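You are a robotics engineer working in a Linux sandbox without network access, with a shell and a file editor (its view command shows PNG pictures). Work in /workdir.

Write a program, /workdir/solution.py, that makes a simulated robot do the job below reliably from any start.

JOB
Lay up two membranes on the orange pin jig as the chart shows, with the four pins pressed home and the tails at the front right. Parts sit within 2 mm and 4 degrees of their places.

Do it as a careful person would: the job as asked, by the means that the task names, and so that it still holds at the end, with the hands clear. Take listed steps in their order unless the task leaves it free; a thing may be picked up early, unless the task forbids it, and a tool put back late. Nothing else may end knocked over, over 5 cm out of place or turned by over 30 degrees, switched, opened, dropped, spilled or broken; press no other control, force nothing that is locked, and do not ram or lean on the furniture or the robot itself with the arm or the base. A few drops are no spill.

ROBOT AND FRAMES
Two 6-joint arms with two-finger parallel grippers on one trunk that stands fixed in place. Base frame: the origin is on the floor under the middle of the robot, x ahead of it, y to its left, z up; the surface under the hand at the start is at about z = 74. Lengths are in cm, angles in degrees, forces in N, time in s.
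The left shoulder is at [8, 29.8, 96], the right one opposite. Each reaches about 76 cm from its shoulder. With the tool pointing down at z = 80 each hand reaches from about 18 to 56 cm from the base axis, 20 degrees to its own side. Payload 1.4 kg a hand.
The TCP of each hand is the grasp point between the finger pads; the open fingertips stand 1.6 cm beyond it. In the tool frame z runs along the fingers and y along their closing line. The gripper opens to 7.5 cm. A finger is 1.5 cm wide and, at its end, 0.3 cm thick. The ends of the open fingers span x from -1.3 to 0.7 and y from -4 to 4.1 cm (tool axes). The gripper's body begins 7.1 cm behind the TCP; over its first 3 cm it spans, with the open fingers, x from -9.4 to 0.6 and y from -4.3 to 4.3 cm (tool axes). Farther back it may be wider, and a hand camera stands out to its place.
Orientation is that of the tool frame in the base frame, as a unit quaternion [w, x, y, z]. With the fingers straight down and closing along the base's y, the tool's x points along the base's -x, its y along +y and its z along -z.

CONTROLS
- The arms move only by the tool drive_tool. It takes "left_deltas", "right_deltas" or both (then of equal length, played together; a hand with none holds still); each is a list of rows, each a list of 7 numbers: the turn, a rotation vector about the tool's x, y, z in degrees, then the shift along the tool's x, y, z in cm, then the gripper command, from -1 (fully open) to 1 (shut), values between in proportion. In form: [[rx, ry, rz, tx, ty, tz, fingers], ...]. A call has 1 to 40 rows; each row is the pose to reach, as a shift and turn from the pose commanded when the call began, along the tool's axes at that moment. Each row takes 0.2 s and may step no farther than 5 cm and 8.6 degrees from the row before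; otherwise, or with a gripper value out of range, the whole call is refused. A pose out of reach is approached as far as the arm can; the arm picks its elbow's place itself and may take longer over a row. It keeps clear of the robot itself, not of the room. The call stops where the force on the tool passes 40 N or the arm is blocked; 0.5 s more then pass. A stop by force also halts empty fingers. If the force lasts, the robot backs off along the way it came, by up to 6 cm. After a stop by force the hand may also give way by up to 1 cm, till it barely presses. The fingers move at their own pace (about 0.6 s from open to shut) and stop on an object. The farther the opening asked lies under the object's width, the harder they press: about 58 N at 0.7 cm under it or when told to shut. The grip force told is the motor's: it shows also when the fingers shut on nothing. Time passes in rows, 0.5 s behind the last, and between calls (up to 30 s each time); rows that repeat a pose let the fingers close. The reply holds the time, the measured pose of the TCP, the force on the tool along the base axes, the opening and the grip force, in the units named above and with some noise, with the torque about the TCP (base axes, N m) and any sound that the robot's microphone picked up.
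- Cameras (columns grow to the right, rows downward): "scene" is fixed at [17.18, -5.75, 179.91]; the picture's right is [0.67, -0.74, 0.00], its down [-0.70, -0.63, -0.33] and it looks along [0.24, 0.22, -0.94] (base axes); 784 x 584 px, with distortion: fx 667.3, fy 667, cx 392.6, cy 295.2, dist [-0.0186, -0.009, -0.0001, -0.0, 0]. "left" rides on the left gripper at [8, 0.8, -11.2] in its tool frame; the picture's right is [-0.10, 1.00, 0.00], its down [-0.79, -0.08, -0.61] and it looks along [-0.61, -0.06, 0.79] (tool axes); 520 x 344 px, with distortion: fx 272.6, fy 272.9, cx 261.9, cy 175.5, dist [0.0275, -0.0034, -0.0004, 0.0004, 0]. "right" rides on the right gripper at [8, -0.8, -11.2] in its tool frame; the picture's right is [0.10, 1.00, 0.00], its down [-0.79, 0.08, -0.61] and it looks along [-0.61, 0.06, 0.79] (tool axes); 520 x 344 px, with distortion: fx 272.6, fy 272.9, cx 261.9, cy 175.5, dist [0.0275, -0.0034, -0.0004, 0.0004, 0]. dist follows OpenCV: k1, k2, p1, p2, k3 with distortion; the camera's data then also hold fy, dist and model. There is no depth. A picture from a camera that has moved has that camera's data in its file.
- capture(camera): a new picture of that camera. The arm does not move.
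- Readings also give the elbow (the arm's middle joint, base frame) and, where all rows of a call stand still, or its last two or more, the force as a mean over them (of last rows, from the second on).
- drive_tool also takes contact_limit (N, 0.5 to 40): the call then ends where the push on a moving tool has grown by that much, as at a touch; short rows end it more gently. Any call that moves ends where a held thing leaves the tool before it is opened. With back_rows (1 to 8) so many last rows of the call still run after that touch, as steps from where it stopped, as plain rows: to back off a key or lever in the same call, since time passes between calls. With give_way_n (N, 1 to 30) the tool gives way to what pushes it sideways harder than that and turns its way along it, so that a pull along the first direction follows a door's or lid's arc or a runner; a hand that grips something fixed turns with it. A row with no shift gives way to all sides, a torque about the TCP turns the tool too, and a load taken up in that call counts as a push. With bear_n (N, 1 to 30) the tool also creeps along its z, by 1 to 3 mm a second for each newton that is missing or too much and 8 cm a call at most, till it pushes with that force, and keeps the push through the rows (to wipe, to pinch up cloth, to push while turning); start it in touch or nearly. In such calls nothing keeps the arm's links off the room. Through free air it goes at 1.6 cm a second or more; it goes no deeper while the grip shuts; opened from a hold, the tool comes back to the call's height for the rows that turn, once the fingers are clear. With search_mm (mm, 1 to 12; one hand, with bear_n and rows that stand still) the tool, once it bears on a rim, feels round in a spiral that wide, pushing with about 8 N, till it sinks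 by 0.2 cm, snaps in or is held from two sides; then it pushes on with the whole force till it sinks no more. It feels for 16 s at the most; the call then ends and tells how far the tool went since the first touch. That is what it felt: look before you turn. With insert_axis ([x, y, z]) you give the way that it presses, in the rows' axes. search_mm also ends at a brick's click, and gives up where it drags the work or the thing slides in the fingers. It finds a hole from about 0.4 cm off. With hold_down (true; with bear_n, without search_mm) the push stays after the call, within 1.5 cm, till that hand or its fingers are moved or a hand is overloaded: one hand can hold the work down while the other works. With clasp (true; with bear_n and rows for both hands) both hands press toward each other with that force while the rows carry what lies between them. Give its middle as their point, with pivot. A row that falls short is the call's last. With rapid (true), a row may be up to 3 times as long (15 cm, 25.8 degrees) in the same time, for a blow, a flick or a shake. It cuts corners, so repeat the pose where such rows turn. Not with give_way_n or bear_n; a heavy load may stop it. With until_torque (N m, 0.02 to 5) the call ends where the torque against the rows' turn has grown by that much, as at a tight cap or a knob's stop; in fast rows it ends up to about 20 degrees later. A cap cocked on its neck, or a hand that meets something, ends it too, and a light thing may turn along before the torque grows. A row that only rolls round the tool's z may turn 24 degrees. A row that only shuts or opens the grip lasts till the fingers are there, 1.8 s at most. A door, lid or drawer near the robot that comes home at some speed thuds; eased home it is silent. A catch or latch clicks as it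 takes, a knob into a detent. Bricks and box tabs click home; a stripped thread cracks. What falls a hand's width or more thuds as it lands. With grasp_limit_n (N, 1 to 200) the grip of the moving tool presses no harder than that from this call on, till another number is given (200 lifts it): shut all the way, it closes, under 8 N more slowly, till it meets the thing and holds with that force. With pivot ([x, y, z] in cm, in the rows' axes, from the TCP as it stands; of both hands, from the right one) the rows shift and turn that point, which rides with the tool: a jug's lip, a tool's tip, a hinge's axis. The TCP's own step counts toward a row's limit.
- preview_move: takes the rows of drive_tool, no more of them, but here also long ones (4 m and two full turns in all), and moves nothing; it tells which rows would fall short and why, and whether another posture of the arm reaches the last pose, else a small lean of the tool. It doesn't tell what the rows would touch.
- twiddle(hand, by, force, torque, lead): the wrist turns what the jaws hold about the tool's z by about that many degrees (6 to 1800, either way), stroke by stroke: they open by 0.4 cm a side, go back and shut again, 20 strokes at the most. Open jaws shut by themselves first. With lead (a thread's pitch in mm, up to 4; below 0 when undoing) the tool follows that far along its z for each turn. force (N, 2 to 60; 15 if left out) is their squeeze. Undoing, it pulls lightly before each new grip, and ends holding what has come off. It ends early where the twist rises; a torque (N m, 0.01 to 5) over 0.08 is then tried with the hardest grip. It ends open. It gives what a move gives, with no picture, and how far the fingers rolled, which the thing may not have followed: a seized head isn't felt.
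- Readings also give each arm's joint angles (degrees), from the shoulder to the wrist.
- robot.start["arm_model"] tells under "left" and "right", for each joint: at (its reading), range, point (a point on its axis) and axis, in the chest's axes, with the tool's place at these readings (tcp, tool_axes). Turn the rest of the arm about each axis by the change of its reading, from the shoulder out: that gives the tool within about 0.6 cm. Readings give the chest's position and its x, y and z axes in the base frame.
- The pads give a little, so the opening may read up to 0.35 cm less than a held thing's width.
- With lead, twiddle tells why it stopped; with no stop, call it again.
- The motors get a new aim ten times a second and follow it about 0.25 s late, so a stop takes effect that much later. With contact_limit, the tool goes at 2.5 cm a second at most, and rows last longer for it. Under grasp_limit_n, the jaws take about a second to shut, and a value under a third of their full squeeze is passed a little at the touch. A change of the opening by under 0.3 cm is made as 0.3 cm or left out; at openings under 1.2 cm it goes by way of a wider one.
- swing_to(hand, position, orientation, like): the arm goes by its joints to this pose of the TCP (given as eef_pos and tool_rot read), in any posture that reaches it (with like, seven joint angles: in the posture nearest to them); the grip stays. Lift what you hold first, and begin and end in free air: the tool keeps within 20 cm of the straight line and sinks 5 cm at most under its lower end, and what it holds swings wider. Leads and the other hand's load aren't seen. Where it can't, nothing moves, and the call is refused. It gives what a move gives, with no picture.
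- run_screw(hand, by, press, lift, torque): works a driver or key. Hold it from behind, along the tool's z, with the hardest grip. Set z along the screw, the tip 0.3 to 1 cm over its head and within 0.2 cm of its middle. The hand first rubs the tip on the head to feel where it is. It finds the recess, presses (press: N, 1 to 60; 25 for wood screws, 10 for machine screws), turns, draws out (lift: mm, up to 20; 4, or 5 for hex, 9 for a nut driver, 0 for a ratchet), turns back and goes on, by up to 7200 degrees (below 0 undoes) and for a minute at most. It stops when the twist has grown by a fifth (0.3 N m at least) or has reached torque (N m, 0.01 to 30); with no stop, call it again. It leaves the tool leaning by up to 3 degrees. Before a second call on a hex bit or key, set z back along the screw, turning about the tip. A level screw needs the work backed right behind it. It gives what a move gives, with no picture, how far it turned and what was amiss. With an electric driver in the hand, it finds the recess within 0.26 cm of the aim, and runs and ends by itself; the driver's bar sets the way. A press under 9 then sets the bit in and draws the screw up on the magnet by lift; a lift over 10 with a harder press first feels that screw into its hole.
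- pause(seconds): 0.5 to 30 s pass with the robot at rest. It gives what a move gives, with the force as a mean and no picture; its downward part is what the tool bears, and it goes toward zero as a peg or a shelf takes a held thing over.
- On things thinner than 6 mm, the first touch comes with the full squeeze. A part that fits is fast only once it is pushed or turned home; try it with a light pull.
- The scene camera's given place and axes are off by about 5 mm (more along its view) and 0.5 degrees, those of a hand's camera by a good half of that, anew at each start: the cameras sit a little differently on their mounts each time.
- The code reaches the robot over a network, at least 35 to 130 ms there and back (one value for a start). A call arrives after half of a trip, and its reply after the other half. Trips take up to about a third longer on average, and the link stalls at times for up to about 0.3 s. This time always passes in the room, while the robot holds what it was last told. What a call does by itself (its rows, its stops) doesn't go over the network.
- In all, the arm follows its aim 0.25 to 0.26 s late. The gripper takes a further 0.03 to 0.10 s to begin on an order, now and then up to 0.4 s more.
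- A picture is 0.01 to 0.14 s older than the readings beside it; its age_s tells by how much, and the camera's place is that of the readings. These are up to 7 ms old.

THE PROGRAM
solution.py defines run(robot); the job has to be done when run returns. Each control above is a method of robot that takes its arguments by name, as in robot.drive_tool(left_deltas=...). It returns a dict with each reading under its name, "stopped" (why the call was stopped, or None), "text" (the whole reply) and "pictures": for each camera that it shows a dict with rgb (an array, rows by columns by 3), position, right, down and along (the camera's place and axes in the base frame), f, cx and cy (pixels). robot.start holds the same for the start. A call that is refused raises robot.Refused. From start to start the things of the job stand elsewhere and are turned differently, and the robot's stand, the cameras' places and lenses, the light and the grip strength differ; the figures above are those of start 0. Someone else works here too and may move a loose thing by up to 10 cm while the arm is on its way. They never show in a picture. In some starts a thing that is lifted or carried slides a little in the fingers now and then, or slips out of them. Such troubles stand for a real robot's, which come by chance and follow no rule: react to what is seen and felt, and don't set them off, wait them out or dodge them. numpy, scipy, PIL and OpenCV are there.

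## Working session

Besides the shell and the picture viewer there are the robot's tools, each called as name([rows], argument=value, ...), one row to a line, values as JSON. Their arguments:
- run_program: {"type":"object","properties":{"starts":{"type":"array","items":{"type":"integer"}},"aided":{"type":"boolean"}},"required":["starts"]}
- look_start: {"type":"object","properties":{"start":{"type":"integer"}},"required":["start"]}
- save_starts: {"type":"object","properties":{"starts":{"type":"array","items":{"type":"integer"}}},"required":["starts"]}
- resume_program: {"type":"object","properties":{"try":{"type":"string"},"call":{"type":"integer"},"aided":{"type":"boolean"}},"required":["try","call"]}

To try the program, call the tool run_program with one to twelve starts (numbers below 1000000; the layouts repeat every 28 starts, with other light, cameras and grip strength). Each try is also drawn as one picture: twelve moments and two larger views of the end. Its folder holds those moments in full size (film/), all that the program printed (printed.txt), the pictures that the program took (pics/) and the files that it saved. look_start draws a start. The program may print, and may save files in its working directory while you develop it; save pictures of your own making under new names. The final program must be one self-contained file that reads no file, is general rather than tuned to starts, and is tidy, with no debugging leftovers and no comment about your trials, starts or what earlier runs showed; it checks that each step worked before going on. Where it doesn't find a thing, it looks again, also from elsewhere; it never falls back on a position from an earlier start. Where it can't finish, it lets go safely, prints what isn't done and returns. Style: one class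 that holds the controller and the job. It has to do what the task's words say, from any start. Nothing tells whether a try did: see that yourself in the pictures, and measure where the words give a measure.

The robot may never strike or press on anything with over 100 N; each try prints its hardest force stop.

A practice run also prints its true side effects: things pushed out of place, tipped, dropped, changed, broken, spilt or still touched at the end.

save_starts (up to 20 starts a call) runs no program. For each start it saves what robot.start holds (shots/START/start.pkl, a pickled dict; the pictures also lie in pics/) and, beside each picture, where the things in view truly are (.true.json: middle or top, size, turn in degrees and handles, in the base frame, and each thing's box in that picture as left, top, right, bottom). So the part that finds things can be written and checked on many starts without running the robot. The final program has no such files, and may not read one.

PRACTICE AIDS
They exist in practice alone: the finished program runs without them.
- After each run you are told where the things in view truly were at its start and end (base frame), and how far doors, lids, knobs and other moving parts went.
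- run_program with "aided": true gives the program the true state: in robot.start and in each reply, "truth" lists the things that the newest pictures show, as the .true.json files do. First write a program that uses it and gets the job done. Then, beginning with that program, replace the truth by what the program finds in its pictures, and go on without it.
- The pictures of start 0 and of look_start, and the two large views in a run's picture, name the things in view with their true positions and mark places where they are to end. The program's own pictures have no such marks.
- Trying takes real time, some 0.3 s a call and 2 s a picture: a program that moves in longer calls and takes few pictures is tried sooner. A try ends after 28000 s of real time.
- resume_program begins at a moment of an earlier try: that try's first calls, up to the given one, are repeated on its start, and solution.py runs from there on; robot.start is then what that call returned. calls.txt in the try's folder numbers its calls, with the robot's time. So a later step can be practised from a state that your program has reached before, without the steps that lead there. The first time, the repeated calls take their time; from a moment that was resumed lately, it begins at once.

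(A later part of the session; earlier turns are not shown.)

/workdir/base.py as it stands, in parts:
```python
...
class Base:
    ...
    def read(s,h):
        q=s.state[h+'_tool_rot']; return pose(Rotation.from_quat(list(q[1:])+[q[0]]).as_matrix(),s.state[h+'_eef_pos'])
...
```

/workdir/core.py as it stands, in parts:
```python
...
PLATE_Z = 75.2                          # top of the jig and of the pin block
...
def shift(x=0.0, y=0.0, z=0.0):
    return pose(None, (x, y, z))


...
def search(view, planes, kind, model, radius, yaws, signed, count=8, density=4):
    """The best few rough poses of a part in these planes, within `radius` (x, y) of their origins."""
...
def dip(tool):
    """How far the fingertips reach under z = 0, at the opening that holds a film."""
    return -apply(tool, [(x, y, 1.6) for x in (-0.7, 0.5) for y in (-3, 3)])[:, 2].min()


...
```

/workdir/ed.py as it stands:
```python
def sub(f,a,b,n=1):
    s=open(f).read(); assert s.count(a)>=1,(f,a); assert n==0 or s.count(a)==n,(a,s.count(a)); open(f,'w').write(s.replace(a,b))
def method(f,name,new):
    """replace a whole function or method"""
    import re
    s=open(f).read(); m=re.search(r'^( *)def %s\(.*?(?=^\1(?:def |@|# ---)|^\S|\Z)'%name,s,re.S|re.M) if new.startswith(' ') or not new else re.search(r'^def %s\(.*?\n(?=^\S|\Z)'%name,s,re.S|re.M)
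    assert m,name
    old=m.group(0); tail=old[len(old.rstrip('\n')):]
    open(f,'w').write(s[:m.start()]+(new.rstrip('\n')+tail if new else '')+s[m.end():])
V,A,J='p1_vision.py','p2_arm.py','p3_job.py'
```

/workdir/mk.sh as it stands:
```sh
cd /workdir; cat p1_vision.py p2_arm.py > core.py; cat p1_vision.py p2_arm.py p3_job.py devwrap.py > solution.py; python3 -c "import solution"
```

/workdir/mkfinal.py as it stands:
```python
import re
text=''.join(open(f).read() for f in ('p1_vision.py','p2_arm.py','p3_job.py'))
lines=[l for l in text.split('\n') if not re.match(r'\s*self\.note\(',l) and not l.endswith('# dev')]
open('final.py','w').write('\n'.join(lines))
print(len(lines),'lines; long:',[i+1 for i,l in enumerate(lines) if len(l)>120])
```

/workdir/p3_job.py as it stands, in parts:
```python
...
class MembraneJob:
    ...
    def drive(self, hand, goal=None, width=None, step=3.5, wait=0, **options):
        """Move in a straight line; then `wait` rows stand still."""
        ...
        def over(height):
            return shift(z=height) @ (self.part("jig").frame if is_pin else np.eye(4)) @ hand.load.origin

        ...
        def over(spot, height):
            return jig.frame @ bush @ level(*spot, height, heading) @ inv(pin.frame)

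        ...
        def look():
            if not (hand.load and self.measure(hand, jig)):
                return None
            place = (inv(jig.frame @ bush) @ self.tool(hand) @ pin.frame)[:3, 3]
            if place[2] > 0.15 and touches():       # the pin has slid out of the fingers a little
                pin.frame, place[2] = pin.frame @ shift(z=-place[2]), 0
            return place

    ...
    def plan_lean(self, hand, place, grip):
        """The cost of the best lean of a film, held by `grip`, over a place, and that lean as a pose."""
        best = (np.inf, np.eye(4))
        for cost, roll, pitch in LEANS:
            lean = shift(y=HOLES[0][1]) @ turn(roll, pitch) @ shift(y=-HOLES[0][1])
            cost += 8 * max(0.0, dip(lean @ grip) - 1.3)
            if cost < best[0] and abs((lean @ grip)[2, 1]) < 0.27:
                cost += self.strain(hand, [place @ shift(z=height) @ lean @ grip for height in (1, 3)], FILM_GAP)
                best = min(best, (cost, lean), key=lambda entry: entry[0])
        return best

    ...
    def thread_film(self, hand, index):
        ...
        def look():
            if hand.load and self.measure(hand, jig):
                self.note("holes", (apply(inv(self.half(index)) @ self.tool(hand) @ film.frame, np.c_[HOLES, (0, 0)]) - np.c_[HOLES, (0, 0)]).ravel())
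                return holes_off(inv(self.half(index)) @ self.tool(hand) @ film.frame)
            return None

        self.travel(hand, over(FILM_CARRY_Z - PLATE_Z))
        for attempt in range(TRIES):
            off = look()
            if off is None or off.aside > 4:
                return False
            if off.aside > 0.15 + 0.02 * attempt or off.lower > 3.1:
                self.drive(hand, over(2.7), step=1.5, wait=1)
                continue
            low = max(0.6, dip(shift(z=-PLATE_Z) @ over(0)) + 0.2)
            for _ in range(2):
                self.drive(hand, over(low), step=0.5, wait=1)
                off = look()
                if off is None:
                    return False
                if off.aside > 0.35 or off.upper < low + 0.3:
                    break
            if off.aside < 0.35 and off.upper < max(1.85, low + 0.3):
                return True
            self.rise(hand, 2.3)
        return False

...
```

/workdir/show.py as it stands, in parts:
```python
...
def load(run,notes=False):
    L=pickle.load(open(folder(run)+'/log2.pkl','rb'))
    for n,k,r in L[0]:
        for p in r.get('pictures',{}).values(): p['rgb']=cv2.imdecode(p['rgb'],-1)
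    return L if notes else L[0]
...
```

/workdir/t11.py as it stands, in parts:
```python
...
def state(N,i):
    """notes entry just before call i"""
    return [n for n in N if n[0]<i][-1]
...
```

```bash
cd /workdir && awk '$1>=290 && $1<=385 || $2>=290 && $2<=385 && $1=="#"' runs/077_start1141/out.txt | grep -v "measure .* jig fit" | cut -c1-190 | head -70; python3 -c "
from show import *
L=load('77_1141')
for i in range(296,385):
    r=L[i][2]; t=r.get('truth')
    if t and L[i][0]=='capture': print(i,[(e['name'][:5],np.round(e['centre'],1).tolist(),e.get('yaw'),e.get('tilt')) for e in t if e['name'][:5] in ('white',) and e['centre'][1]>10])
" | awk 'NR%2==0'
```

```text
291 measure left white fit 0.99 n 156 [1.   0.97 1.   0.  ] tilt 1.8 d [0. 0. 0.] moved [ 0.85 -2.17  0.1 ] -0.7 at [56.38 52.73 76.12] -74
291 pull [-1.85 -1.43  0.05] -0.7
291 film plan white left 0 (0, 0.85, 0, 0, 10, False) False 6.8
296 measure left white fit 1.00 n 200 [1. 1. 1. 0.] tilt 1.2 d [0. 0. 0.] moved [ 0.36  0.06 -0.08] -0.1 at [56.53 52.4  76.03] -74
298 measure left white fit 1.00 n 200 [1. 1. 1. 0.] tilt 0.9 d [0. 0. 0.] moved [ 0.03  0.   -0.01] -0.0 at [56.54 52.37 76.02] -74
300 measure left white fit 1.00 n 200 [1. 1. 1. 0.] tilt 1.0 d [0. 0. 0.] moved [-0.06 -0.02 -0.02] 0.1 at [56.51 52.42 76.  ] -74
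302 measure left white fit 1.00 n 200 [1. 1. 1. 0.] tilt 1.0 d [0. 0. 0.] moved [ 0.03 -0.01 -0.04] -0.0 at [56.51 52.39 75.96] -74
302 approached 3 0.05 0.04 [0.1  0.12 0.2 ] False [0.8, 0.1, 5.7]
304 load white fit 1.00 [1. 1. 1. 0.] [-0.07 -0.02  0.06] [ 0.07 -0.04  0.99]
309 load white fit 0.96 [1.   0.94 1.   0.  ] [-0.  0.  0.] [-0.29  0.03 -0.  ]
309 holes [-0.36 -0.14  5.92 -0.36 -0.26  5.99]
311 load white fit 0.98 [1.   0.97 1.   0.  ] [-0. -0. -0.] [0.2  0.03 0.03]
311 holes [-0.28 -0.07  2.58 -0.28 -0.03  2.57]
313 load white fit 0.94 [0.95 0.93 1.   0.  ] [-0.   -0.    0.01] [-0.17  0.06 -0.  ]
313 holes [0.05 0.09 2.7  0.05 0.12 2.68]
315 load white fit 0.93 [1.  0.9 1.  0. ] [ 0. -0. -0.] [ 0.19  0.04 -0.02]
315 holes [-0.   -0.16  1.77 -0.   -0.12  1.76]
320 laid white fit 0.48 [0.38 0.09 0.47] inf None []
322 laid white fit 0.54 [ 0.5  -0.02  0.73] inf None []
324 laid white fit 0.56 [0.35 0.05 0.45] inf None []
326 measure left white fit 0.88 n 200 [0.96 0.82 1.   0.  ] tilt 25.7 d [0. 0. 0.] moved [-0.41 -0.23  1.26] -0.4 at [46.38 17.2  76.46] -89
326 slide [-7.   -0.16] 2.0 10.5 0
326 stroke white left [-3.  -1.9  1.9] [-7.   -0.16] 0.3
329 measure left white fit 0.94 n 194 [0.98 0.91 1.   0.  ] tilt 25.8 d [0. 0. 0.] moved [-0.04  0.03 -0.01] 0.2 at [46.42 17.24 76.47] -88
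331 measure left white fit 0.91 n 166 [0.94 0.87 1.   0.  ] tilt 26.3 d [0. 0. 0.] moved [ 0.09 -0.04  0.03] -0.2 at [46.37 17.15 76.48] -89
333 measure left white fit 0.93 n 136 [0.98 0.87 1.   0.  ] tilt 26.3 d [0. 0. 0.] moved [-0.05  0.02  0.01] 0.2 at [46.39 17.2  76.49] -89
333 approached 2 0.03 0.14 [ 0.05 -0.13 -0.17] False [0.4, -0.3, 3.1]
335   force [3.5, 0.3, 2.8]
337 measure left white fit 0.93 n 114 [1.   0.85 1.   0.  ] tilt 25.9 d [0. 0. 0.] moved [-0.02 -0.29  0.08] 0.7 at [46.09 17.22 76.44] -88
337 pull [-0.29  0.02 -0.05] 0.7
337 slide [-6.99 -0.28] 2.0 10.5 0
337 stroke white left [-3.  -1.9  1.9] [-6.99 -0.28] 0.3
340 measure left white fit 0.93 n 191 [0.98 0.89 1.   0.  ] tilt 25.9 d [0. 0. 0.] moved [-0.06  0.    0.01] 0.0 at [46.09 17.28 76.45] -88
342 measure left white fit 0.93 n 168 [1.   0.88 1.   0.  ] tilt 25.8 d [0. 0. 0.] moved [ 0.09 -0.04  0.04] -0.1 at [46.05 17.19 76.46] -88
344 measure left white fit 0.94 n 145 [0.96 0.9  1.   0.  ] tilt 25.8 d [0. 0. 0.] moved [ 0.09 -0.03  0.02] -0.0 at [46.02 17.09 76.47] -88
346 measure left white fit 0.94 n 141 [0.98 0.89 1.   0.  ] tilt 25.9 d [0. 0. 0.] moved [ 0.02 -0.   -0.  ] 0.0 at [46.01 17.07 76.47] -88
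346 approached 3 0.10 0.08 [-0.02  0.38  0.13] False [0.3, 0.7, 1.9]
348   force [5.9, 0.3, 0.8]
350 measure left white fit 0.92 n 110 [1.   0.81 1.   0.  ] tilt 26.0 d [0. 0. 0.] moved [-0.04 -0.46  0.17] 1.3 at [45.53 17.09 76.43] -86
350 pull [-0.49  0.02 -0.04] 1.3
350 slide [-6.99 -0.44] 2.0 10.5 0
350 stroke white left [-3.  -1.9  1.9] [-6.99 -0.44] 0.3
353 measure left white fit 0.94 n 193 [1.  0.9 1.  0. ] tilt 25.5 d [0. 0. 0.] moved [-0.08  0.01  0.03] 0.0 at [45.52 17.17 76.46] -86
355 measure left white fit 0.94 n 174 [1.  0.9 1.  0. ] tilt 25.7 d [0. 0. 0.] moved [ 0.03  0.02 -0.01] 0.1 at [45.54 17.14 76.46] -86
357 measure left white fit 0.94 n 142 [0.98 0.89 1.   0.  ] tilt 25.7 d [0. 0. 0.] moved [0.03 0.   0.01] -0.1 at [45.54 17.12 76.47] -86
357 approached 2 0.05 0.04 [-0.04  0.2  -0.06] False [-0.8, -0.4, 2.2]
359   force [4.7, -0.7, 0.9]
361 measure left white fit 0.91 n 110 [1.   0.79 1.   0.  ] tilt 25.8 d [0. 0. 0.] moved [ 0.05 -0.18  0.03] 0.4 at [45.37 17.06 76.42] -86
361 pull [-0.17 -0.06 -0.05] 0.4
361 film plan white left 0 (0, 0.15, 0, 0, -5, True) True 10.5
364 measure left white fit 0.92 n 183 [1.   0.89 0.94 0.  ] tilt 25.3 d [0. 0. 0.] moved [0.45 0.08 0.05] -0.4 at [45.45 16.61 76.5 ] -86
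366 measure left white fit 0.99 n 198 [1.   0.98 1.   0.  ] tilt 25.1 d [0. 0. 0.] moved [ 0.05 -0.06 -0.04] 0.1 at [45.42 16.56 76.44] -86
368 measure left white fit 0.98 n 196 [1.   0.98 0.94 0.  ] tilt 25.2 d [0. 0. 0.] moved [-0.08  0.02  0.01] 0.0 at [45.43 16.64 76.45] -86
368 approached 2 0.13 0.01 [0.35 0.22 0.19] False [-3.9, 1.5, 1.4]
370 empty grip 4.6
375 measure left white fit 0.85 n 188 [1.   0.73 1.   0.  ] tilt 24.6 d [0. 0. 0.] moved [-0.46 -0.    0.01] -0.3 at [45.39 17.1  76.46] -86
377 laid white fit 0.55 [0.38 0.19 0.5 ] inf None []
379 laid white fit 0.52 [0.47 0.26 0.69] inf None []
381 laid white fit 0.57 [0.57 0.17 0.75] inf None []
383 measure left white fit 0.84 n 189 [0.98 0.74 0.97 0.  ] tilt 25.7 d [0. 0. 0.] moved [-0.04 -0.    0.02] -0.1 at [45.38 17.14 76.48] -86
383 film plan white left 0 (0, 0.19, 0, 0, -5, True) True 10.5
385 measure left white fit 0.94 n 188 [1.   0.91 1.   0.  ] tilt 24.9 d [0. 0. 0.] moved [0.46 0.07 0.06] -0.2 at [45.44 16.69 76.57] -86
298 [('white', [57.1, 52.6, 76.0], -74.0, 0), ('white', [55.7, 17.6, 75.3], -89.0, 0)]
302 [('white', [57.1, 52.6, 76.0], -74.0, 0), ('white', [55.7, 17.6, 75.3], -89.0, 0)]
309 [('white', [47.1, 17.8, 81.1], -89.0, 0), ('white', [55.7, 17.6, 75.3], -89.0, 0)]
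313 [('white', [47.5, 17.3, 77.8], -88.0, 0), ('white', [55.7, 17.6, 75.3], -89.0, 0)]
320 [('white', [46.9, 17.3, 76.5], -89.0, 26), ('white', [55.7, 17.6, 75.3], -89.0, 0)]
324 [('white', [46.9, 17.3, 76.5], -89.0, 26), ('white', [55.7, 17.6, 75.3], -89.0, 0)]
329 [('white', [46.9, 17.3, 76.5], -89.0, 26), ('white', [55.7, 17.6, 75.3], -89.0, 0)]
333 [('white', [46.9, 17.3, 76.5], -89.0, 26), ('white', [55.7, 17.6, 75.3], -89.0, 0)]
340 [('white', [46.6, 17.3, 76.4], -88.0, 26), ('white', [55.5, 17.7, 75.3], -88.0, 0)]
344 [('white', [46.6, 17.3, 76.4], -88.0, 26), ('white', [55.5, 17.7, 75.3], -88.0, 0)]
350 [('white', [46.1, 17.1, 76.4], -86.0, 25), ('white', [55.0, 17.7, 75.3], -87.0, 0)]
355 [('white', [46.1, 17.1, 76.4], -86.0, 25), ('white', [55.0, 17.7, 75.3], -87.0, 0)]
361 [('white', [45.9, 17.1, 76.4], -86.0, 25), ('white', [54.8, 17.8, 75.3], -86.0, 0)]
366 [('white', [45.9, 17.1, 76.4], -86.0, 25), ('white', [54.8, 17.8, 75.3], -86.0, 0)]
375 [('white', [45.9, 17.1, 76.4], -86.0, 25), ('white', [54.8, 17.8, 75.3], -86.0, 0)]
379 [('white', [45.9, 17.1, 76.4], -86.0, 25), ('white', [54.8, 17.8, 75.3], -86.0, 0)]
383 [('white', [45.9, 17.1, 76.4], -86.0, 25), ('white', [54.8, 17.8, 75.3], -86.0, 0)]
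```

```bash
cd /workdir && cat > t107.py <<'E'
import glob,re,pickle,numpy as np
R=[]
for d in sorted(glob.glob('runs/*/out.txt')):
    if int(d[5:8])<55: continue
    Ls=[l for l in open(d).read().split('\n') if re.match(r'\d+ (holes|laid|slipped|film plan)',l)]
    plan=None
    for k,l in enumerate(Ls):
        if ' film plan' in l: plan=l.split('plan ')[1]
        if ' holes ' in l and k+1<len(Ls) and ' laid ' in Ls[k+1]:
            h=np.array(list(map(float,re.search(r'\[(.*?)\]',l).group(1).split())))
            j=k+1; ok=False
            while j<len(Ls) and ' laid ' in Ls[j]: ok|='[]' not in Ls[j]; j+=1
            R.append((d[5:-8],l.split()[0],ok,max(h[2],h[5]),max(np.hypot(*h[:2]),np.hypot(*h[3:5])),plan))
print(len(R))
for r in R:
    if not r[2]: print(r[0],r[1],'%.2f %.2f'%r[3:5],r[5])
H=np.array([r[3] for r in R]); print(np.histogram(H,[0,1.2,1.4,1.5,1.6,1.7,1.8,1.9,3])[0])
E
python3 t107.py
```

```text
833
073_start191 233 1.83 0.15 green left 0 (-5, 0.85, 0, 28, 0, False) False 4.7
076_start1121 309 1.77 0.07 clear left 1 (-5, 0.55, 180, -20, 0, False) False 8.2
077_start1141 315 1.77 0.16 white left 0 (0, 0.85, 0, 0, 10, False) False 6.8
[171 303 125 113  60  40  16   5]
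```

```bash
cd /workdir && python3 - <<'E'
from ed import *
sub(J,'cost += 8 * max(0.0, dip(lean @ grip) - 1.3)','cost += 10 * max(0.0, dip(lean @ grip) - 1.2)')
sub(J,'''            low = max(0.6, dip(shift(z=-PLATE_Z) @ over(0)) + 0.2)
            for _ in range(2):
                self.drive(hand, over(low), step=0.5, wait=1)
                off = look()
                if off is None:
                    return False
                if off.aside > 0.35 or off.upper < low + 0.3:
                    break
            if off.aside < 0.35 and off.upper < max(1.85, low + 0.3):
                return True
''','''            low = max(0.6, dip(shift(z=-PLATE_Z) @ over(0)) + 0.08)     # with the fingertips just over the jig
            for _ in range(3):
                self.drive(hand, over(low), step=0.5, wait=1)
                off = look()
                if off is None:
                    return False
                self.note("low", "%.2f" % low, self.state[hand.name + "_force"])
                if off.aside > 0.35 or off.upper < max(1.35, low + 0.2):
                    break
            if off.aside < 0.35 and off.upper < max(1.6, low + 0.25) + 0.03 * attempt:
                return True
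''')
E
sh mk.sh; python3 mkfinal.py
```

```text
1900 lines; long: []
```

run_program(starts=[1169,1177,1136,1137,1138,1139,1140,1142,1143,1144,1145,1146], aided=true)

```text
start 1169: the program ran to its end; ended at 461 s after 391 calls; force stops 0; side effects: none; picture: runs/078_start1169/film.png
truly, at the start (base frame, cm): pin jig middle [53.5, 19.0, 74.6], turned -90.0 degrees; clear keypad film middle [44.0, 47.8, 76.0], turned -73.0 degrees; green keypad film middle [52.6, 50.4, 76.0], turned -73.0 degrees; white spacer film middle [60.7, 54.8, 76.0], turned -73.0 degrees; white spacer film middle [48.7, -11.5, 76.0], turned -94.0 degrees; clear keypad film middle [57.5, -14.1, 76.0], turned -94.0 degrees; green keypad film middle [66.5, -14.8, 76.0], turned -94.0 degrees; register pin middle [38.1, 15.4, 75.7], turned -86.0 degrees; register pin middle [38.3, 12.0, 75.7], turned -86.0 degrees; register pin middle [38.5, 8.6, 75.7], turned -86.0 degrees; register pin middle [38.8, 5.2, 75.7], turned -86.0 degrees; pin block middle [38.4, 10.3, 74.6], turned -86.0 degrees; film rest middle [52.0, 52.2, 75.0], turned -73.0 degrees
truly, at the end (base frame, cm): pin jig middle [53.0, 15.6, 74.6], turned -88.0 degrees; clear keypad film middle [57.2, 15.1, 75.4], turned -88.0 degrees; green keypad film middle [57.2, 15.1, 75.2], turned -88.0 degrees; white spacer film middle [57.1, 17.0, 75.3], turned -88.0 degrees; white spacer film middle [48.7, 16.7, 75.3], turned -88.0 degrees; clear keypad film middle [48.8, 14.8, 75.4], turned -88.0 degrees; green keypad film middle [48.8, 14.8, 75.2], turned -88.0 degrees; register pin middle [58.2, 24.9, 75.7], turned -93.0 degrees; register pin middle [58.7, 9.1, 75.7], turned -105.0 degrees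; register pin middle [49.8, 24.6, 75.7], turned -81.0 degrees; register pin middle [50.3, 8.8, 75.7], turned -99.0 degrees; film rest middle [48.7, 50.6, 75.0], turned -73.0 degrees; pin block middle [38.4, 10.6, 74.6], turned -86.0 degrees
truly, parts that move: door lever turns from 0 (shut) to 40 (open) degrees: -0 at the start, -0 to -0 on the way, -0 at the end

start 1177: the program ran to its end; ended at 406 s after 314 calls; force stops 0; side effects: none; picture: runs/078_start1177/film.png
truly, at the start (base frame, cm): pin jig middle [53.5, -1.0, 74.6], turned -90.0 degrees; clear keypad film middle [38.1, 28.1, 76.0], turned -82.0 degrees; green keypad film middle [47.0, 29.4, 76.0], turned -82.0 degrees; white spacer film middle [55.7, 32.5, 76.0], turned -82.0 degrees; white spacer film middle [41.7, -27.5, 76.0], turned -99.0 degrees; clear keypad film middle [50.3, -30.9, 76.0], turned -99.0 degrees; green keypad film middle [59.1, -32.4, 76.0], turned -99.0 degrees; register pin middle [37.2, 6.4, 75.7], turned -95.0 degrees; register pin middle [37.0, 3.0, 75.7], turned -95.0 degrees; register pin middle [36.7, -0.4, 75.7], turned -95.0 degrees; register pin middle [36.4, -3.8, 75.7], turned -95.0 degrees; pin block middle [36.8, 1.3, 74.6], turned -95.0 degrees; film rest middle [46.8, 31.3, 75.0], turned -82.0 degrees; film rest middle [50.6, -29.0, 75.0], turned -99.0 degrees
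truly, at the end (base frame, cm): pin jig middle [53.6, -1.0, 74.6], turned -90.0 degrees; clear keypad film middle [57.8, -1.7, 75.4], turned -90.0 degrees; green keypad film middle [57.8, -1.7, 75.2], turned -90.0 degrees; white spacer film middle [57.7, 0.2, 75.3], turned -90.0 degrees; white spacer film middle [49.4, 0.3, 75.3], turned -90.0 degrees; clear keypad film middle [49.4, -1.7, 75.4], turned -90.0 degrees; green keypad film middle [49.4, -1.6, 75.2], turned -90.0 degrees; register pin middle [59.1, 8.1, 75.7], turned -111.0 degrees; register pin middle [50.7, 8.1, 75.7], turned -109.0 degrees; register pin middle [50.7, -7.7, 75.7], turned -68.0 degrees; register pin middle [59.1, -7.7, 75.7], turned -70.0 degrees; film rest middle [46.8, 31.3, 75.0], turned -82.0 degrees; film rest middle [47.8, -29.0, 75.0], turned -100.0 degrees
truly, parts that move: door turns from 0 (shut) to 100 (open) degrees: 0 at the start, 0 to 0 on the way, 0 at the end; door lever turns from 0 (shut) to 40 (open) degrees: -0 at the start, -0 to -0 on the way, -0 at the end

start 1136: the program ran to its end; ended at 382 s after 316 calls; force stops 0; side effects: none; picture: runs/078_start1136/film.png
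truly, at the start (base frame, cm): pin jig middle [38.5, 9.0, 74.6], turned -90.0 degrees; clear keypad film middle [21.9, 37.2, 76.0], turned -96.0 degrees; green keypad film middle [30.9, 36.2, 76.0], turned -96.0 degrees; white spacer film middle [40.0, 37.2, 76.0], turned -96.0 degrees; white spacer film middle [24.1, -20.8, 76.0], turned -71.0 degrees; clear keypad film middle [33.2, -19.7, 76.0], turned -71.0 degrees; green keypad film middle [41.7, -16.8, 76.0], turned -71.0 degrees; register pin middle [22.2, 14.7, 75.7], turned -85.0 degrees; register pin middle [22.5, 11.3, 75.7], turned -85.0 degrees; register pin middle [22.8, 7.9, 75.7], turned -85.0 degrees; register pin middle [23.1, 4.5, 75.7], turned -85.0 degrees; film rest middle [32.6, -17.9, 75.0], turned -71.0 degrees; pin block middle [22.7, 9.6, 74.6], turned -85.0 degrees; film rest middle [31.1, 38.1, 75.0], turned -96.0 degrees; lay-up chart middle [60.8, 15.3, 87.3], turned -90.0 degrees
truly, at the end (base frame, cm): pin jig middle [38.5, 9.0, 74.6], turned -90.0 degrees; clear keypad film middle [42.7, 8.3, 75.4], turned -90.0 degrees; green keypad film middle [42.8, 8.2, 75.2], turned -90.0 degrees; white spacer film middle [42.7, 10.1, 75.3], turned -90.0 degrees; white spacer film middle [34.4, 10.2, 75.3], turned -90.0 degrees; clear keypad film middle [34.3, 8.3, 75.4], turned -90.0 degrees; green keypad film middle [34.4, 8.3, 75.2], turned -90.0 degrees; register pin middle [35.6, 2.3, 75.7], turned -89.0 degrees; register pin middle [44.0, 2.3, 75.7], turned -40.0 degrees; register pin middle [35.6, 18.1, 75.7], turned -22.0 degrees; register pin middle [44.0, 18.1, 75.7], turned -14.0 degrees; film rest middle [31.1, 38.1, 75.0], turned -96.0 degrees; film rest middle [32.6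, -17.9, 75.0], turned -71.0 degrees; door lever middle [-1.1, 77.2, 102.1], turned to -0.0 degrees (shut 0.0, open 40.0); pin block middle [22.7, 9.8, 74.6], turned -85.0 degrees
truly, parts that move: door lever turns from 0 (shut) to 40 (open) degrees: -0 at the start, -0 to -0 on the way, -0 at the end

start 1137: the program ran to its end; ended at 371 s after 296 calls; force stops 0; side effects: none; picture: runs/078_start1137/film.png
truly, at the start (base frame, cm): pin jig middle [48.5, 4.0, 74.6], turned -90.0 degrees; clear keypad film middle [39.3, 31.9, 76.0], turned -86.0 degrees; green keypad film middle [48.2, 32.5, 76.0], turned -86.0 degrees; white spacer film middle [57.1, 35.1, 76.0], turned -86.0 degrees; white spacer film middle [32.7, -19.5, 76.0], turned -91.0 degrees; clear keypad film middle [41.6, -21.5, 76.0], turned -91.0 degrees; green keypad film middle [50.6, -21.6, 76.0], turned -91.0 degrees; register pin middle [31.5, 10.7, 75.7], turned -87.0 degrees; register pin middle [31.7, 7.3, 75.7], turned -87.0 degrees; register pin middle [31.9, 3.9, 75.7], turned -87.0 degrees; register pin middle [32.1, 0.5, 75.7], turned -87.0 degrees; film rest middle [41.7, -19.6, 75.0], turned -91.0 degrees; pin block middle [31.8, 5.6, 74.6], turned -87.0 degrees; film rest middle [48.1, 34.4, 75.0], turned -86.0 degrees
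truly, at the end (base frame, cm): pin jig middle [48.4, 4.0, 74.6], turned -90.0 degrees; clear keypad film middle [52.6, 3.2, 75.4], turned -90.0 degrees; green keypad film middle [52.6, 3.2, 75.2], turned -90.0 degrees; white spacer film middle [44.2, 5.1, 75.3], turned -90.0 degrees; white spacer film middle [52.6, 5.2, 75.3], turned -90.0 degrees; clear keypad film middle [44.2, 3.3, 75.4], turned -90.0 degrees; green keypad film middle [44.3, 3.2, 75.2], turned -90.0 degrees; register pin middle [45.5, 13.1, 75.7], turned -102.0 degrees; register pin middle [53.9, 13.1, 75.7], turned -111.0 degrees; register pin middle [45.5, -2.7, 75.7], turned -60.0 degrees; register pin middle [53.9, -2.7, 75.7], turned -92.0 degrees; film rest middle [48.1, 34.4, 75.0], turned -86.0 degrees; film rest middle [41.6, -19.6, 75.0], turned -91.0 degrees

start 1138: the program ran to its end; ended at 334 s after 283 calls; force stops 0; side effects: none; picture: runs/078_start1138/film.png
truly, at the start (base frame, cm): pin jig middle [43.5, 14.0, 74.6], turned -90.0 degrees; clear keypad film middle [34.4, 41.6, 76.0], turned -74.0 degrees; green keypad film middle [43.0, 44.1, 76.0], turned -74.0 degrees; white spacer film middle [51.2, 48.4, 76.0], turned -74.0 degrees; white spacer film middle [37.3, -11.0, 76.0], turned -102.0 degrees; clear keypad film middle [45.6, -14.8, 76.0], turned -102.0 degrees; green keypad film middle [54.4, -16.8, 76.0], turned -102.0 degrees; register pin middle [30.4, 18.9, 75.7], turned -102.0 degrees; register pin middle [29.7, 15.6, 75.7], turned -102.0 degrees; register pin middle [29.0, 12.2, 75.7], turned -102.0 degrees; register pin middle [28.3, 8.9, 75.7], turned -102.0 degrees; pin block middle [29.4, 13.9, 74.6], turned -102.0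 degrees; film rest middle [42.5, 45.9, 75.0], turned -74.0 degrees; film rest middle [46.0, -13.0, 75.0], turned -102.0 degrees; lay-up chart middle [70.5, 21.8, 87.3], turned -90.0 degrees; digital scale middle [59.8, -70.0, 96.9], turned -90.0 degrees
truly, at the end (base frame, cm): pin jig middle [43.6, 14.0, 74.6], turned -90.0 degrees; clear keypad film middle [47.8, 13.3, 75.4], turned -90.0 degrees; green keypad film middle [47.8, 13.3, 75.2], turned -90.0 degrees; white spacer film middle [39.4, 15.3, 75.3], turned -90.0 degrees; white spacer film middle [47.8, 15.2, 75.3], turned -90.0 degrees; clear keypad film middle [39.4, 13.3, 75.4], turned -90.0 degrees; green keypad film middle [39.4, 13.3, 75.2], turned -90.0 degrees; register pin middle [49.1, 23.1, 75.7], turned -85.0 degrees; register pin middle [49.1, 7.3, 75.7], turned -81.0 degrees; register pin middle [40.7, 23.1, 75.7], turned -58.0 degrees; register pin middle [40.7, 7.3, 75.7], turned -75.0 degrees; film rest middle [42.5, 45.9, 75.0], turned -74.0 degrees; digital scale tare button middle [51.2, -75.5, 97.9], slid to -0.0 (shut 0.0, open 0.2); pin block middle [29.3, 14.0, 74.6], turned -101.0 degrees; digital scale middle [59.8, -70.0, 96.9], turned -90.0 degrees
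truly, parts that move: digital scale tare button slides from 0 (shut) to 2 (open) mm: -0 at the start, -0 to -0 on the way, -0 at the end

start 1139: the program ran to its end; ended at 393 s after 311 calls; force stops 0; side effects: none; picture: runs/078_start1139/film.png
truly, at the start (base frame, cm): pin jig middle [48.5, 9.0, 74.6], turned -90.0 degrees; clear keypad film middle [41.1, 38.2, 76.0], turned -80.0 degrees; green keypad film middle [49.9, 39.8, 76.0], turned -80.0 degrees; white spacer film middle [58.5, 43.3, 76.0], turned -80.0 degrees; white spacer film middle [41.1, -21.7, 76.0], turned -91.0 degrees; clear keypad film middle [50.1, -23.7, 76.0], turned -91.0 degrees; green keypad film middle [59.1, -23.8, 76.0], turned -91.0 degrees; register pin middle [32.5, 18.6, 75.7], turned -84.0 degrees; register pin middle [32.9, 15.3, 75.7], turned -84.0 degrees; register pin middle [33.3, 11.9, 75.7], turned -84.0 degrees; register pin middle [33.6, 8.5, 75.7], turned -84.0 degrees; pin block middle [33.1, 13.6, 74.6], turned -84.0 degrees; film rest middle [50.1, -21.8, 75.0], turned -91.0 degrees; film rest middle [49.6, 41.7, 75.0], turned -80.0 degrees
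truly, at the end (base frame, cm): pin jig middle [48.6, 8.9, 74.6], turned -90.0 degrees; clear keypad film middle [52.8, 8.3, 75.4], turned -90.0 degrees; green keypad film middle [52.7, 8.2, 75.2], turned -90.0 degrees; white spacer film middle [52.8, 10.1, 75.3], turned -90.0 degrees; white spacer film middle [44.3, 10.1, 75.3], turned -90.0 degrees; clear keypad film middle [44.4, 8.2, 75.4], turned -90.0 degrees; green keypad film middle [44.4, 8.2, 75.2], turned -90.0 degrees; register pin middle [54.1, 18.0, 75.7], turned -106.0 degrees; register pin middle [54.1, 2.2, 75.7], turned -115.0 degrees; register pin middle [45.7, 18.0, 75.7], turned -92.0 degrees; register pin middle [45.7, 2.2, 75.7], turned -112.0 degrees; film rest middle [47.6, 41.2, 75.0], turned -80.0 degrees; door lever middle [8.9, 77.2, 102.1], turned to -0.0 degrees (shut 0.0, open 40.0); pin block middle [33.0, 13.6, 74.6], turned -84.0 degrees; film rest middle [47.7, -22.2, 75.0], turned -91.0 degrees
truly, parts that move: door lever turns from 0 (shut) to 40 (open) degrees: -0 at the start, -0 to -0 on the way, -0 at the end

start 1140: the program ran to its end; ended at 362 s after 291 calls; force stops 0; side effects: none; picture: runs/078_start1140/film.png
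truly, at the start (base frame, cm): pin jig middle [46.9, 6.0, 74.6], turned -76.0 degrees; clear keypad film middle [35.6, 36.1, 76.0], turned -100.0 degrees; green keypad film middle [44.5, 34.6, 76.0], turned -100.0 degrees; white spacer film middle [53.7, 34.9, 76.0], turned -100.0 degrees; white spacer film middle [35.6, -26.2, 76.0], turned -76.0 degrees; clear keypad film middle [44.8, -25.9, 76.0], turned -76.0 degrees; green keypad film middle [53.5, -23.7, 76.0], turned -76.0 degrees; register pin middle [30.1, 16.9, 75.7], turned -104.0 degrees; register pin middle [29.2, 13.6, 75.7], turned -104.0 degrees; register pin middle [28.4, 10.3, 75.7], turned -104.0 degrees; register pin middle [27.6, 7.0, 75.7], turned -104.0 degrees; pin block middle [28.8, 11.9, 74.6], turned -104.0 degrees; film rest middle [44.8, 36.4, 75.0], turned -100.0 degrees; film rest middle [44.4, -24.0, 75.0], turned -76.0 degrees; lay-up chart middle [72.3, 2.2, 87.3], turned -91.0 degrees
truly, at the end (base frame, cm): pin jig middle [47.0, 5.9, 74.6], turned -76.0 degrees; clear keypad film middle [51.3, 6.2, 75.4], turned -76.0 degrees; green keypad film middle [51.3, 6.3, 75.2], turned -76.0 degrees; white spacer film middle [50.7, 8.1, 75.3], turned -76.0 degrees; white spacer film middle [42.6, 6.1, 75.3], turned -76.0 degrees; clear keypad film middle [43.1, 4.3, 75.4], turned -76.0 degrees; green keypad film middle [43.0, 4.2, 75.2], turned -76.0 degrees; register pin middle [50.1, 16.1, 75.7], turned -93.0 degrees; register pin middle [42.0, 14.1, 75.7], turned -75.0 degrees; register pin middle [53.9, 0.8, 75.7], turned -79.0 degrees; register pin middle [45.7, -1.3, 75.7], turned -82.0 degrees; film rest middle [44.8, 36.4, 75.0], turned -100.0 degrees; film rest middle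 [44.4, -24.0, 75.0], turned -76.0 degrees; pin block middle [28.8, 11.9, 74.6], turned -105.0 degrees

start 1142: the program ran to its end; ended at 376 s after 308 calls; force stops 0; side effects: none; picture: runs/078_start1142/film.png
truly, at the start (base frame, cm): pin jig middle [48.5, 4.0, 74.6], turned -90.0 degrees; clear keypad film middle [41.3, 36.0, 76.0], turned -114.0 degrees; green keypad film middle [49.5, 32.3, 76.0], turned -114.0 degrees; white spacer film middle [58.5, 30.4, 76.0], turned -114.0 degrees; white spacer film middle [40.1, -22.3, 76.0], turned -121.0 degrees; clear keypad film middle [46.8, -28.5, 76.0], turned -121.0 degrees; green keypad film middle [54.6, -33.1, 76.0], turned -121.0 degrees; register pin middle [31.6, 5.0, 75.7], turned -73.0 degrees; register pin middle [32.6, 1.7, 75.7], turned -73.0 degrees; register pin middle [33.7, -1.5, 75.7], turned -73.0 degrees; register pin middle [34.7, -4.8, 75.7], turned -73.0 degrees; film rest middle [47.8, -26.8, 75.0], turned -121.0 degrees; pin block middle [33.1, 0.1, 74.6], turned -73.0 degrees; lay-up chart middle [75.4, -2.3, 87.3], turned -95.0 degrees; film rest middle [50.3, 34.1, 75.0], turned -114.0 degrees
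truly, at the end (base frame, cm): pin jig middle [49.2, 4.4, 74.6], turned -89.0 degrees; clear keypad film middle [53.4, 3.7, 75.4], turned -89.0 degrees; green keypad film middle [53.3, 3.8, 75.2], turned -89.0 degrees; white spacer film middle [44.9, 5.6, 75.3], turned -89.0 degrees; white spacer film middle [53.3, 5.7, 75.3], turned -89.0 degrees; clear keypad film middle [45.0, 3.6, 75.4], turned -89.0 degrees; green keypad film middle [44.9, 3.6, 75.2], turned -89.0 degrees; register pin middle [54.5, 13.6, 75.7], turned -107.0 degrees; register pin middle [46.1, 13.4, 75.7], turned -115.0 degrees; register pin middle [46.4, -2.4, 75.7], turned -57.0 degrees; register pin middle [54.7, -2.2, 75.7], turned -71.0 degrees; film rest middle [50.3, 34.1, 75.0], turned -114.0 degrees; film rest middle [47.8, -26.8, 75.0], turned -121.0 degrees

start 1143: the program ran to its end; ended at 406 s after 302 calls; force stops 0; side effects: none; picture: runs/078_start1143/film.png
truly, at the start (base frame, cm): pin jig middle [48.5, 19.0, 74.6], turned -90.0 degrees; clear keypad film middle [37.9, 52.0, 76.0], turned -106.0 degrees; green keypad film middle [46.6, 49.5, 76.0], turned -106.0 degrees; white spacer film middle [55.7, 48.8, 76.0], turned -106.0 degrees; white spacer film middle [37.1, -12.6, 76.0], turned -74.0 degrees; clear keypad film middle [46.3, -12.0, 76.0], turned -74.0 degrees; green keypad film middle [54.9, -9.5, 76.0], turned -74.0 degrees; register pin middle [35.3, 16.6, 75.7], turned -98.0 degrees; register pin middle [34.8, 13.2, 75.7], turned -98.0 degrees; register pin middle [34.3, 9.9, 75.7], turned -98.0 degrees; register pin middle [33.9, 6.5, 75.7], turned -98.0 degrees; pin block middle [34.6, 11.6, 74.6], turned -98.0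 degrees; film rest middle [47.1, 51.3, 75.0], turned -106.0 degrees; film rest middle [45.8, -10.1, 75.0], turned -74.0 degrees; digital scale middle [64.8, -65.0, 96.9], turned -90.0 degrees
truly, at the end (base frame, cm): pin jig middle [48.6, 19.0, 74.6], turned -90.0 degrees; clear keypad film middle [52.8, 18.3, 75.4], turned -90.0 degrees; green keypad film middle [52.7, 18.3, 75.2], turned -90.0 degrees; white spacer film middle [44.4, 20.2, 75.3], turned -90.0 degrees; white spacer film middle [52.8, 20.1, 75.3], turned -90.0 degrees; clear keypad film middle [44.4, 18.2, 75.4], turned -90.0 degrees; green keypad film middle [44.4, 18.3, 75.2], turned -90.0 degrees; register pin middle [54.1, 28.0, 75.7], turned -88.0 degrees; register pin middle [45.7, 28.1, 75.7], turned -84.0 degrees; register pin middle [54.1, 12.2, 75.7], turned -112.0 degrees; register pin middle [45.7, 12.3, 75.7], turned -111.0 degrees; film rest middle [47.1, 51.3, 75.0], turned -106.0 degrees; pin block middle [34.5, 11.6, 74.6], turned -98.0 degrees; film rest middle [43.5, -11.2, 75.0], turned -75.0 degrees

start 1144: the program ran to its end; ended at 331 s after 279 calls; force stops 0; side effects: none; picture: runs/078_start1144/film.png
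truly, at the start (base frame, cm): pin jig middle [45.8, 7.0, 74.6], turned -90.0 degrees; clear keypad film middle [31.0, 33.7, 76.0], turned -88.0 degrees; green keypad film middle [40.0, 34.0, 76.0], turned -88.0 degrees; white spacer film middle [49.0, 36.2, 76.0], turned -88.0 degrees; white spacer film middle [37.3, -19.0, 76.0], turned -114.0 degrees; clear keypad film middle [44.7, -24.5, 76.0], turned -114.0 degrees; green keypad film middle [52.9, -28.2, 76.0], turned -114.0 degrees; register pin middle [30.8, 8.1, 75.7], turned -85.0 degrees; register pin middle [31.1, 4.7, 75.7], turned -85.0 degrees; register pin middle [31.4, 1.4, 75.7], turned -85.0 degrees; register pin middle [31.6, -2.0, 75.7], turned -85.0 degrees; pin block middle [31.2, 3.0, 74.6], turned -85.0 degrees; film rest middle [45.5, -22.7, 75.0], turned -114.0 degrees; film rest middle [40.0, 35.9, 75.0], turned -88.0 degrees; lay-up chart middle [68.8, 13.6, 87.3], turned -83.0 degrees
truly, at the end (base frame, cm): pin jig middle [45.8, 6.9, 74.6], turned -90.0 degrees; clear keypad film middle [50.1, 6.2, 75.4], turned -90.0 degrees; green keypad film middle [50.1, 6.3, 75.2], turned -90.0 degrees; white spacer film middle [50.1, 8.2, 75.3], turned -90.0 degrees; white spacer film middle [41.6, 8.2, 75.3], turned -90.0 degrees; clear keypad film middle [41.7, 6.2, 75.4], turned -90.0 degrees; green keypad film middle [41.7, 6.3, 75.2], turned -90.0 degrees; register pin middle [51.4, 16.0, 75.7], turned -107.0 degrees; register pin middle [51.3, 0.2, 75.7], turned -73.0 degrees; register pin middle [43.0, 16.0, 75.7], turned -101.0 degrees; register pin middle [42.9, 0.2, 75.7], turned -115.0 degrees; film rest middle [40.0, 35.9, 75.0], turned -88.0 degrees; film rest middle [45.5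, -22.7, 75.0], turned -114.0 degrees

start 1145: the program ran to its end; ended at 704 s after 514 calls; force stops 0; side effects: none; picture: runs/078_start1145/film.png
truly, at the start (base frame, cm): pin jig middle [47.1, 5.0, 74.6], turned 92.0 degrees; clear keypad film middle [34.7, 33.6, 76.0], turned -89.0 degrees; green keypad film middle [43.7, 33.7, 76.0], turned -89.0 degrees; white spacer film middle [52.7, 35.7, 76.0], turned -89.0 degrees; white spacer film middle [35.6, -22.4, 76.0], turned -82.0 degrees; clear keypad film middle [44.8, -23.0, 76.0], turned -82.0 degrees; green keypad film middle [53.7, -21.7, 76.0], turned -82.0 degrees; register pin middle [34.0, 9.5, 75.5], turned -38.0 degrees; register pin middle [33.2, 0.4, 75.7], turned -86.0 degrees; register pin middle [33.4, -3.0, 75.7], turned -86.0 degrees; register pin middle [33.7, -6.4, 75.7], turned -86.0 degrees; pin block middle [33.3, -1.3, 74.6], turned -86.0 degrees; film rest middle [44.6, -21.1, 75.0], turned -82.0 degrees; film rest middle [43.7, 35.6, 75.0], turned -89.0 degrees
truly, at the end (base frame, cm): pin jig middle [46.7, 5.4, 74.6], turned -88.0 degrees; clear keypad film middle [50.9, 4.8, 75.4], turned -89.0 degrees; green keypad film middle [50.9, 4.8, 75.2], turned -88.0 degrees; white spacer film middle [42.5, 6.5, 75.3], turned -88.0 degrees; white spacer film middle [50.9, 6.7, 75.3], turned -88.0 degrees; clear keypad film middle [42.5, 4.5, 75.4], turned -88.0 degrees; green keypad film middle [42.5, 4.5, 75.2], turned -89.0 degrees; register pin middle [44.0, -1.4, 75.7], turned 154.0 degrees; register pin middle [52.4, -1.2, 75.7], turned 71.0 degrees; register pin middle [43.5, 14.4, 75.7], turned 125.0 degrees; register pin middle [51.9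, 14.6, 75.7], turned 118.0 degrees; film rest middle [43.7, 35.6, 75.0], turned -89.0 degrees; film rest middle [44.6, -21.1, 75.0], turned -82.0 degrees

start 1146: the program ran to its end; ended at 415 s after 290 calls; force stops 0; side effects: none; picture: runs/078_start1146/film.png
truly, at the start (base frame, cm): pin jig middle [38.5, 9.0, 74.6], turned -90.0 degrees; clear keypad film middle [31.5, 35.2, 76.0], turned -74.0 degrees; green keypad film middle [40.2, 37.7, 76.0], turned -74.0 degrees; white spacer film middle [48.3, 41.9, 76.0], turned -74.0 degrees; white spacer film middle [32.8, -20.6, 76.0], turned -96.0 degrees; clear keypad film middle [41.6, -23.3, 76.0], turned -96.0 degrees; green keypad film middle [50.6, -24.2, 76.0], turned -96.0 degrees; register pin middle [23.5, 9.7, 75.7], turned -88.0 degrees; register pin middle [23.6, 6.3, 75.7], turned -88.0 degrees; register pin middle [23.7, 2.9, 75.7], turned -88.0 degrees; register pin middle [23.8, -0.5, 75.7], turned -88.0 degrees; pin block middle [23.6, 4.6, 74.6], turned -88.0 degrees; film rest middle [41.8, -21.5, 75.0], turned -96.0 degrees; film rest middle [39.7, 39.5, 75.0], turned -74.0 degrees; lay-up chart middle [66.5, 10.0, 87.3], turned -91.0 degrees
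truly, at the end (base frame, cm): pin jig middle [38.5, 9.0, 74.6], turned -90.0 degrees; clear keypad film middle [42.8, 8.4, 75.4], turned -90.0 degrees; green keypad film middle [42.7, 8.3, 75.2], turned -90.0 degrees; white spacer film middle [42.7, 10.2, 75.3], turned -90.0 degrees; white spacer film middle [34.4, 10.2, 75.3], turned -90.0 degrees; clear keypad film middle [34.3, 8.4, 75.4], turned -90.0 degrees; green keypad film middle [34.3, 8.3, 75.2], turned -90.0 degrees; register pin middle [35.6, 2.3, 75.7], turned -51.0 degrees; register pin middle [35.6, 18.1, 75.7], turned -41.0 degrees; register pin middle [44.0, 18.1, 75.7], turned -33.0 degrees; register pin middle [44.0, 2.3, 75.7], turned -50.0 degrees; film rest middle [39.7, 39.5, 75.0], turned -74.0 degrees; film rest middle [41.8, -21.5, 75.0], turned -96.0 degrees; door lever middle [-1.1, 77.2, 102.1], turned to -0.0 degrees (shut 0.0, open 40.0); digital scale middle [54.8, -75.0, 96.9], turned -90.0 degrees
truly, parts that move: door lever turns from 0 (shut) to 40 (open) degrees: -0 at the start, -0 to -0 on the way, -0 at the end
```

```bash
cd /workdir; python3 chk.py 78; sed -i 's/<55: continue/<78: continue/' t107.py; python3 t107.py; grep -h -B1 " low " runs/078_*/out.txt | grep -v "^--" | paste - - | awk '{print}' | sed 's/holes//' | cut -c1-110 | awk 'NR%3==0' | head -50; mkdir -p old16 && cp p1_vision.py p2_arm.py p3_job.py old16/
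```

```text
078_start1136 314 cpu 58 pecks 5 plans 7 holes 37 205:oor 207:oor
078_start1137 294 cpu 48 pecks 7 plans 6 holes 25 
078_start1138 281 cpu 47 pecks 4 plans 6 holes 26 
078_start1139 309 cpu 68 pecks 4 plans 6 holes 26 158:ease-rest 223:ease-rest
078_start1140 289 cpu 54 pecks 8 plans 6 holes 23 
078_start1142 306 cpu 52 pecks 6 plans 7 holes 33 
078_start1143 300 cpu 100 pecks 4 plans 6 holes 30 147:mf 149:ease-rest
078_start1144 277 cpu 44 pecks 8 plans 6 holes 25 
078_start1145 512 cpu 96 pecks 4 plans 6 holes 34 56:empty 115:examine-pin 115:examine-fallen 118:examine-pin 118:examine-fallen
078_start1146 288 cpu 97 pecks 5 plans 6 holes 28 
078_start1169 389 cpu 76 pecks 7 plans 6 holes 31 135:ease-rest 171:ease-rest 182:ease-rest 196:ease-jig 283:ease-rest
078_start1177 312 cpu 66 pecks 4 plans 6 holes 36 109:ease-rest
72
[21 26 11  6  4  1  1  2]
194  [-0.03  0.    1.06 -0.03  0.04  1.14]	194 low 1.01 [2.4, -1.0, 3.1]
279  [ 0.05 -0.03  1.93  0.05 -0.13  2.02]	279 low 1.67 [-4.6, 1.2, 6.6]
287  [-0.09  0.1   1.98 -0.09  0.15  1.98]	287 low 1.60 [0.1, 0.0, 0.9]
297  [0.15 0.05 1.92 0.15 0.05 2.07]	297 low 1.66 [-1.5, 0.2, 6.4]
305  [-0.09  0.11  2.06 -0.09  0.08  1.96]	305 low 1.66 [-1.1, 0.6, 1.8]
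162  [0.08 0.05 1.47 0.08 0.05 1.48]	162 low 1.15 [-4.8, 3.4, 2.5]
212  [ 0.02 -0.01  1.42  0.02 -0.05  1.4 ]	212 low 1.26 [0.6, 0.0, 1.8]
285  [-0.03  0.05  1.46 -0.03  0.03  1.56]	285 low 1.28 [-6.0, -4.8, 4.3]
133  [-0.01 -0.02  1.12 -0.01  0.05  1.14]	133 low 1.11 [5.3, -2.7, 4.2]
195  [0.02 0.01 1.21 0.02 0.01 1.16]	195 low 1.05 [-0.9, -0.4, 2.1]
249  [ 0.04 -0.01  1.16  0.04 -0.08  1.1 ]	249 low 0.96 [-1.8, 1.4, 4.2]
153  [0.01 0.07 1.16 0.01 0.03 1.23]	153 low 1.16 [1.1, -1.7, 2.9]
253  [-0.15  0.01  1.24 -0.15  0.03  1.43]	253 low 1.30 [5.2, -2.2, 2.5]
304  [-0.06 -0.    1.41 -0.06  0.01  1.4 ]	304 low 1.23 [-4.3, -2.1, 2.8]
206  [-0.07  0.03  1.35 -0.07  0.02  1.25]	206 low 1.25 [-5.9, 2.0, 2.1]
259  [-0.05  0.01  1.27 -0.05  0.04  1.18]	259 low 1.07 [-0.5, -1.2, 3.9]
150  [ 0.04 -0.06  0.89  0.04 -0.07  1.04]	150 low 0.84 [-0.9, 0.3, 2.0]
210  [-0.09  0.    1.22 -0.09  0.07  1.17]	210 low 1.14 [-3.1, 2.0, 3.2]
241  [-0.07  0.    1.6  -0.07  0.03  1.47]	241 low 1.39 [-1.0, -1.4, 2.0]
275  [ 0.02  0.03  1.31  0.02 -0.    1.45]	275 low 1.30 [-5.6, 2.2, 3.1]
142  [-0.04 -0.    1.22 -0.04  0.01  1.39]	142 low 1.24 [-6.8, 0.6, 3.5]
209  [-0.07  0.05  1.51 -0.07  0.07  1.58]	209 low 1.13 [-4.4, 1.1, 0.6]
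269  [-0.02  0.1   1.63 -0.02  0.04  1.66]	269 low 1.06 [0.2, -1.5, 2.3]
295  [0.06 0.02 1.3  0.06 0.04 1.25]	295 low 1.15 [0.1, -0.4, 5.4]
193  [-0.02 -0.01  1.2  -0.02  0.03  1.19]	193 low 1.15 [-5.8, 2.2, 2.6]
272  [0.03 0.04 1.38 0.03 0.01 1.36]	272 low 1.35 [1.0, 0.3, 3.7]
362  [-0.03  0.03  1.14 -0.03  0.04  1.17]	362 low 1.15 [-6.0, 1.5, 1.7]
412  [-0.05  0.03  0.84 -0.05  0.04  1.13]	412 low 0.99 [-3.3, 2.2, 2.1]
472  [0.02 0.06 1.43 0.01 0.16 1.96]	472 low 0.96 [-1.6, 0.7, 2.6]
505  [-0.01 -0.05  1.62 -0.01 -0.03  1.63]	505 low 1.30 [-2.2, -2.1, 0.4]
171  [-0.06 -0.01  1.35 -0.06  0.01  1.45]	171 low 1.19 [-0.2, -0.9, 1.4]
225  [-0.07  0.07  1.45 -0.07 -0.01  1.43]	225 low 1.02 [-0.7, -0.7, 1.5]
279  [-0.02  0.12  1.81 -0.02  0.07  1.72]	279 low 1.30 [0.6, -0.2, 1.8]
166  [-0.07 -0.05  1.2  -0.07 -0.01  1.18]	166 low 1.08 [0.3, 1.5, 1.3]
274  [0.1  0.04 1.2  0.1  0.15 1.53]	274 low 1.30 [4.7, 0.3, 2.7]
318  [ 0.06 -0.02  1.67  0.06 -0.01  1.64]	318 low 1.56 [10.9, -3.6, -0.1]
379  [-0.1   0.19  1.85 -0.1   0.22  1.77]	379 low 1.01 [1.7, 0.2, 2.2]
144  [-0.07  0.09  1.47 -0.07  0.02  1.44]	144 low 1.02 [1.7, 0.8, 2.0]
175  [0.03 0.01 1.28 0.03 0.02 1.47]	175 low 1.27 [-1.2, 0.5, 3.2]
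204  [-0.05 -0.03  1.21 -0.05 -0.03  1.16]	204 low 1.14 [3.5, 2.1, 4.3]
239  [0.08 0.01 1.5  0.08 0.01 1.66]	239 low 1.41 [-1.0, 2.7, 4.5]
293  [ 0.06 -0.02  1.63  0.06 -0.09  1.92]	293 low 1.47 [0.9, 0.2, 2.6]
303  [ 0.16 -0.04  1.85  0.15 -0.01  1.95]	303 low 1.43 [-8.8, 2.0, 2.0]
```

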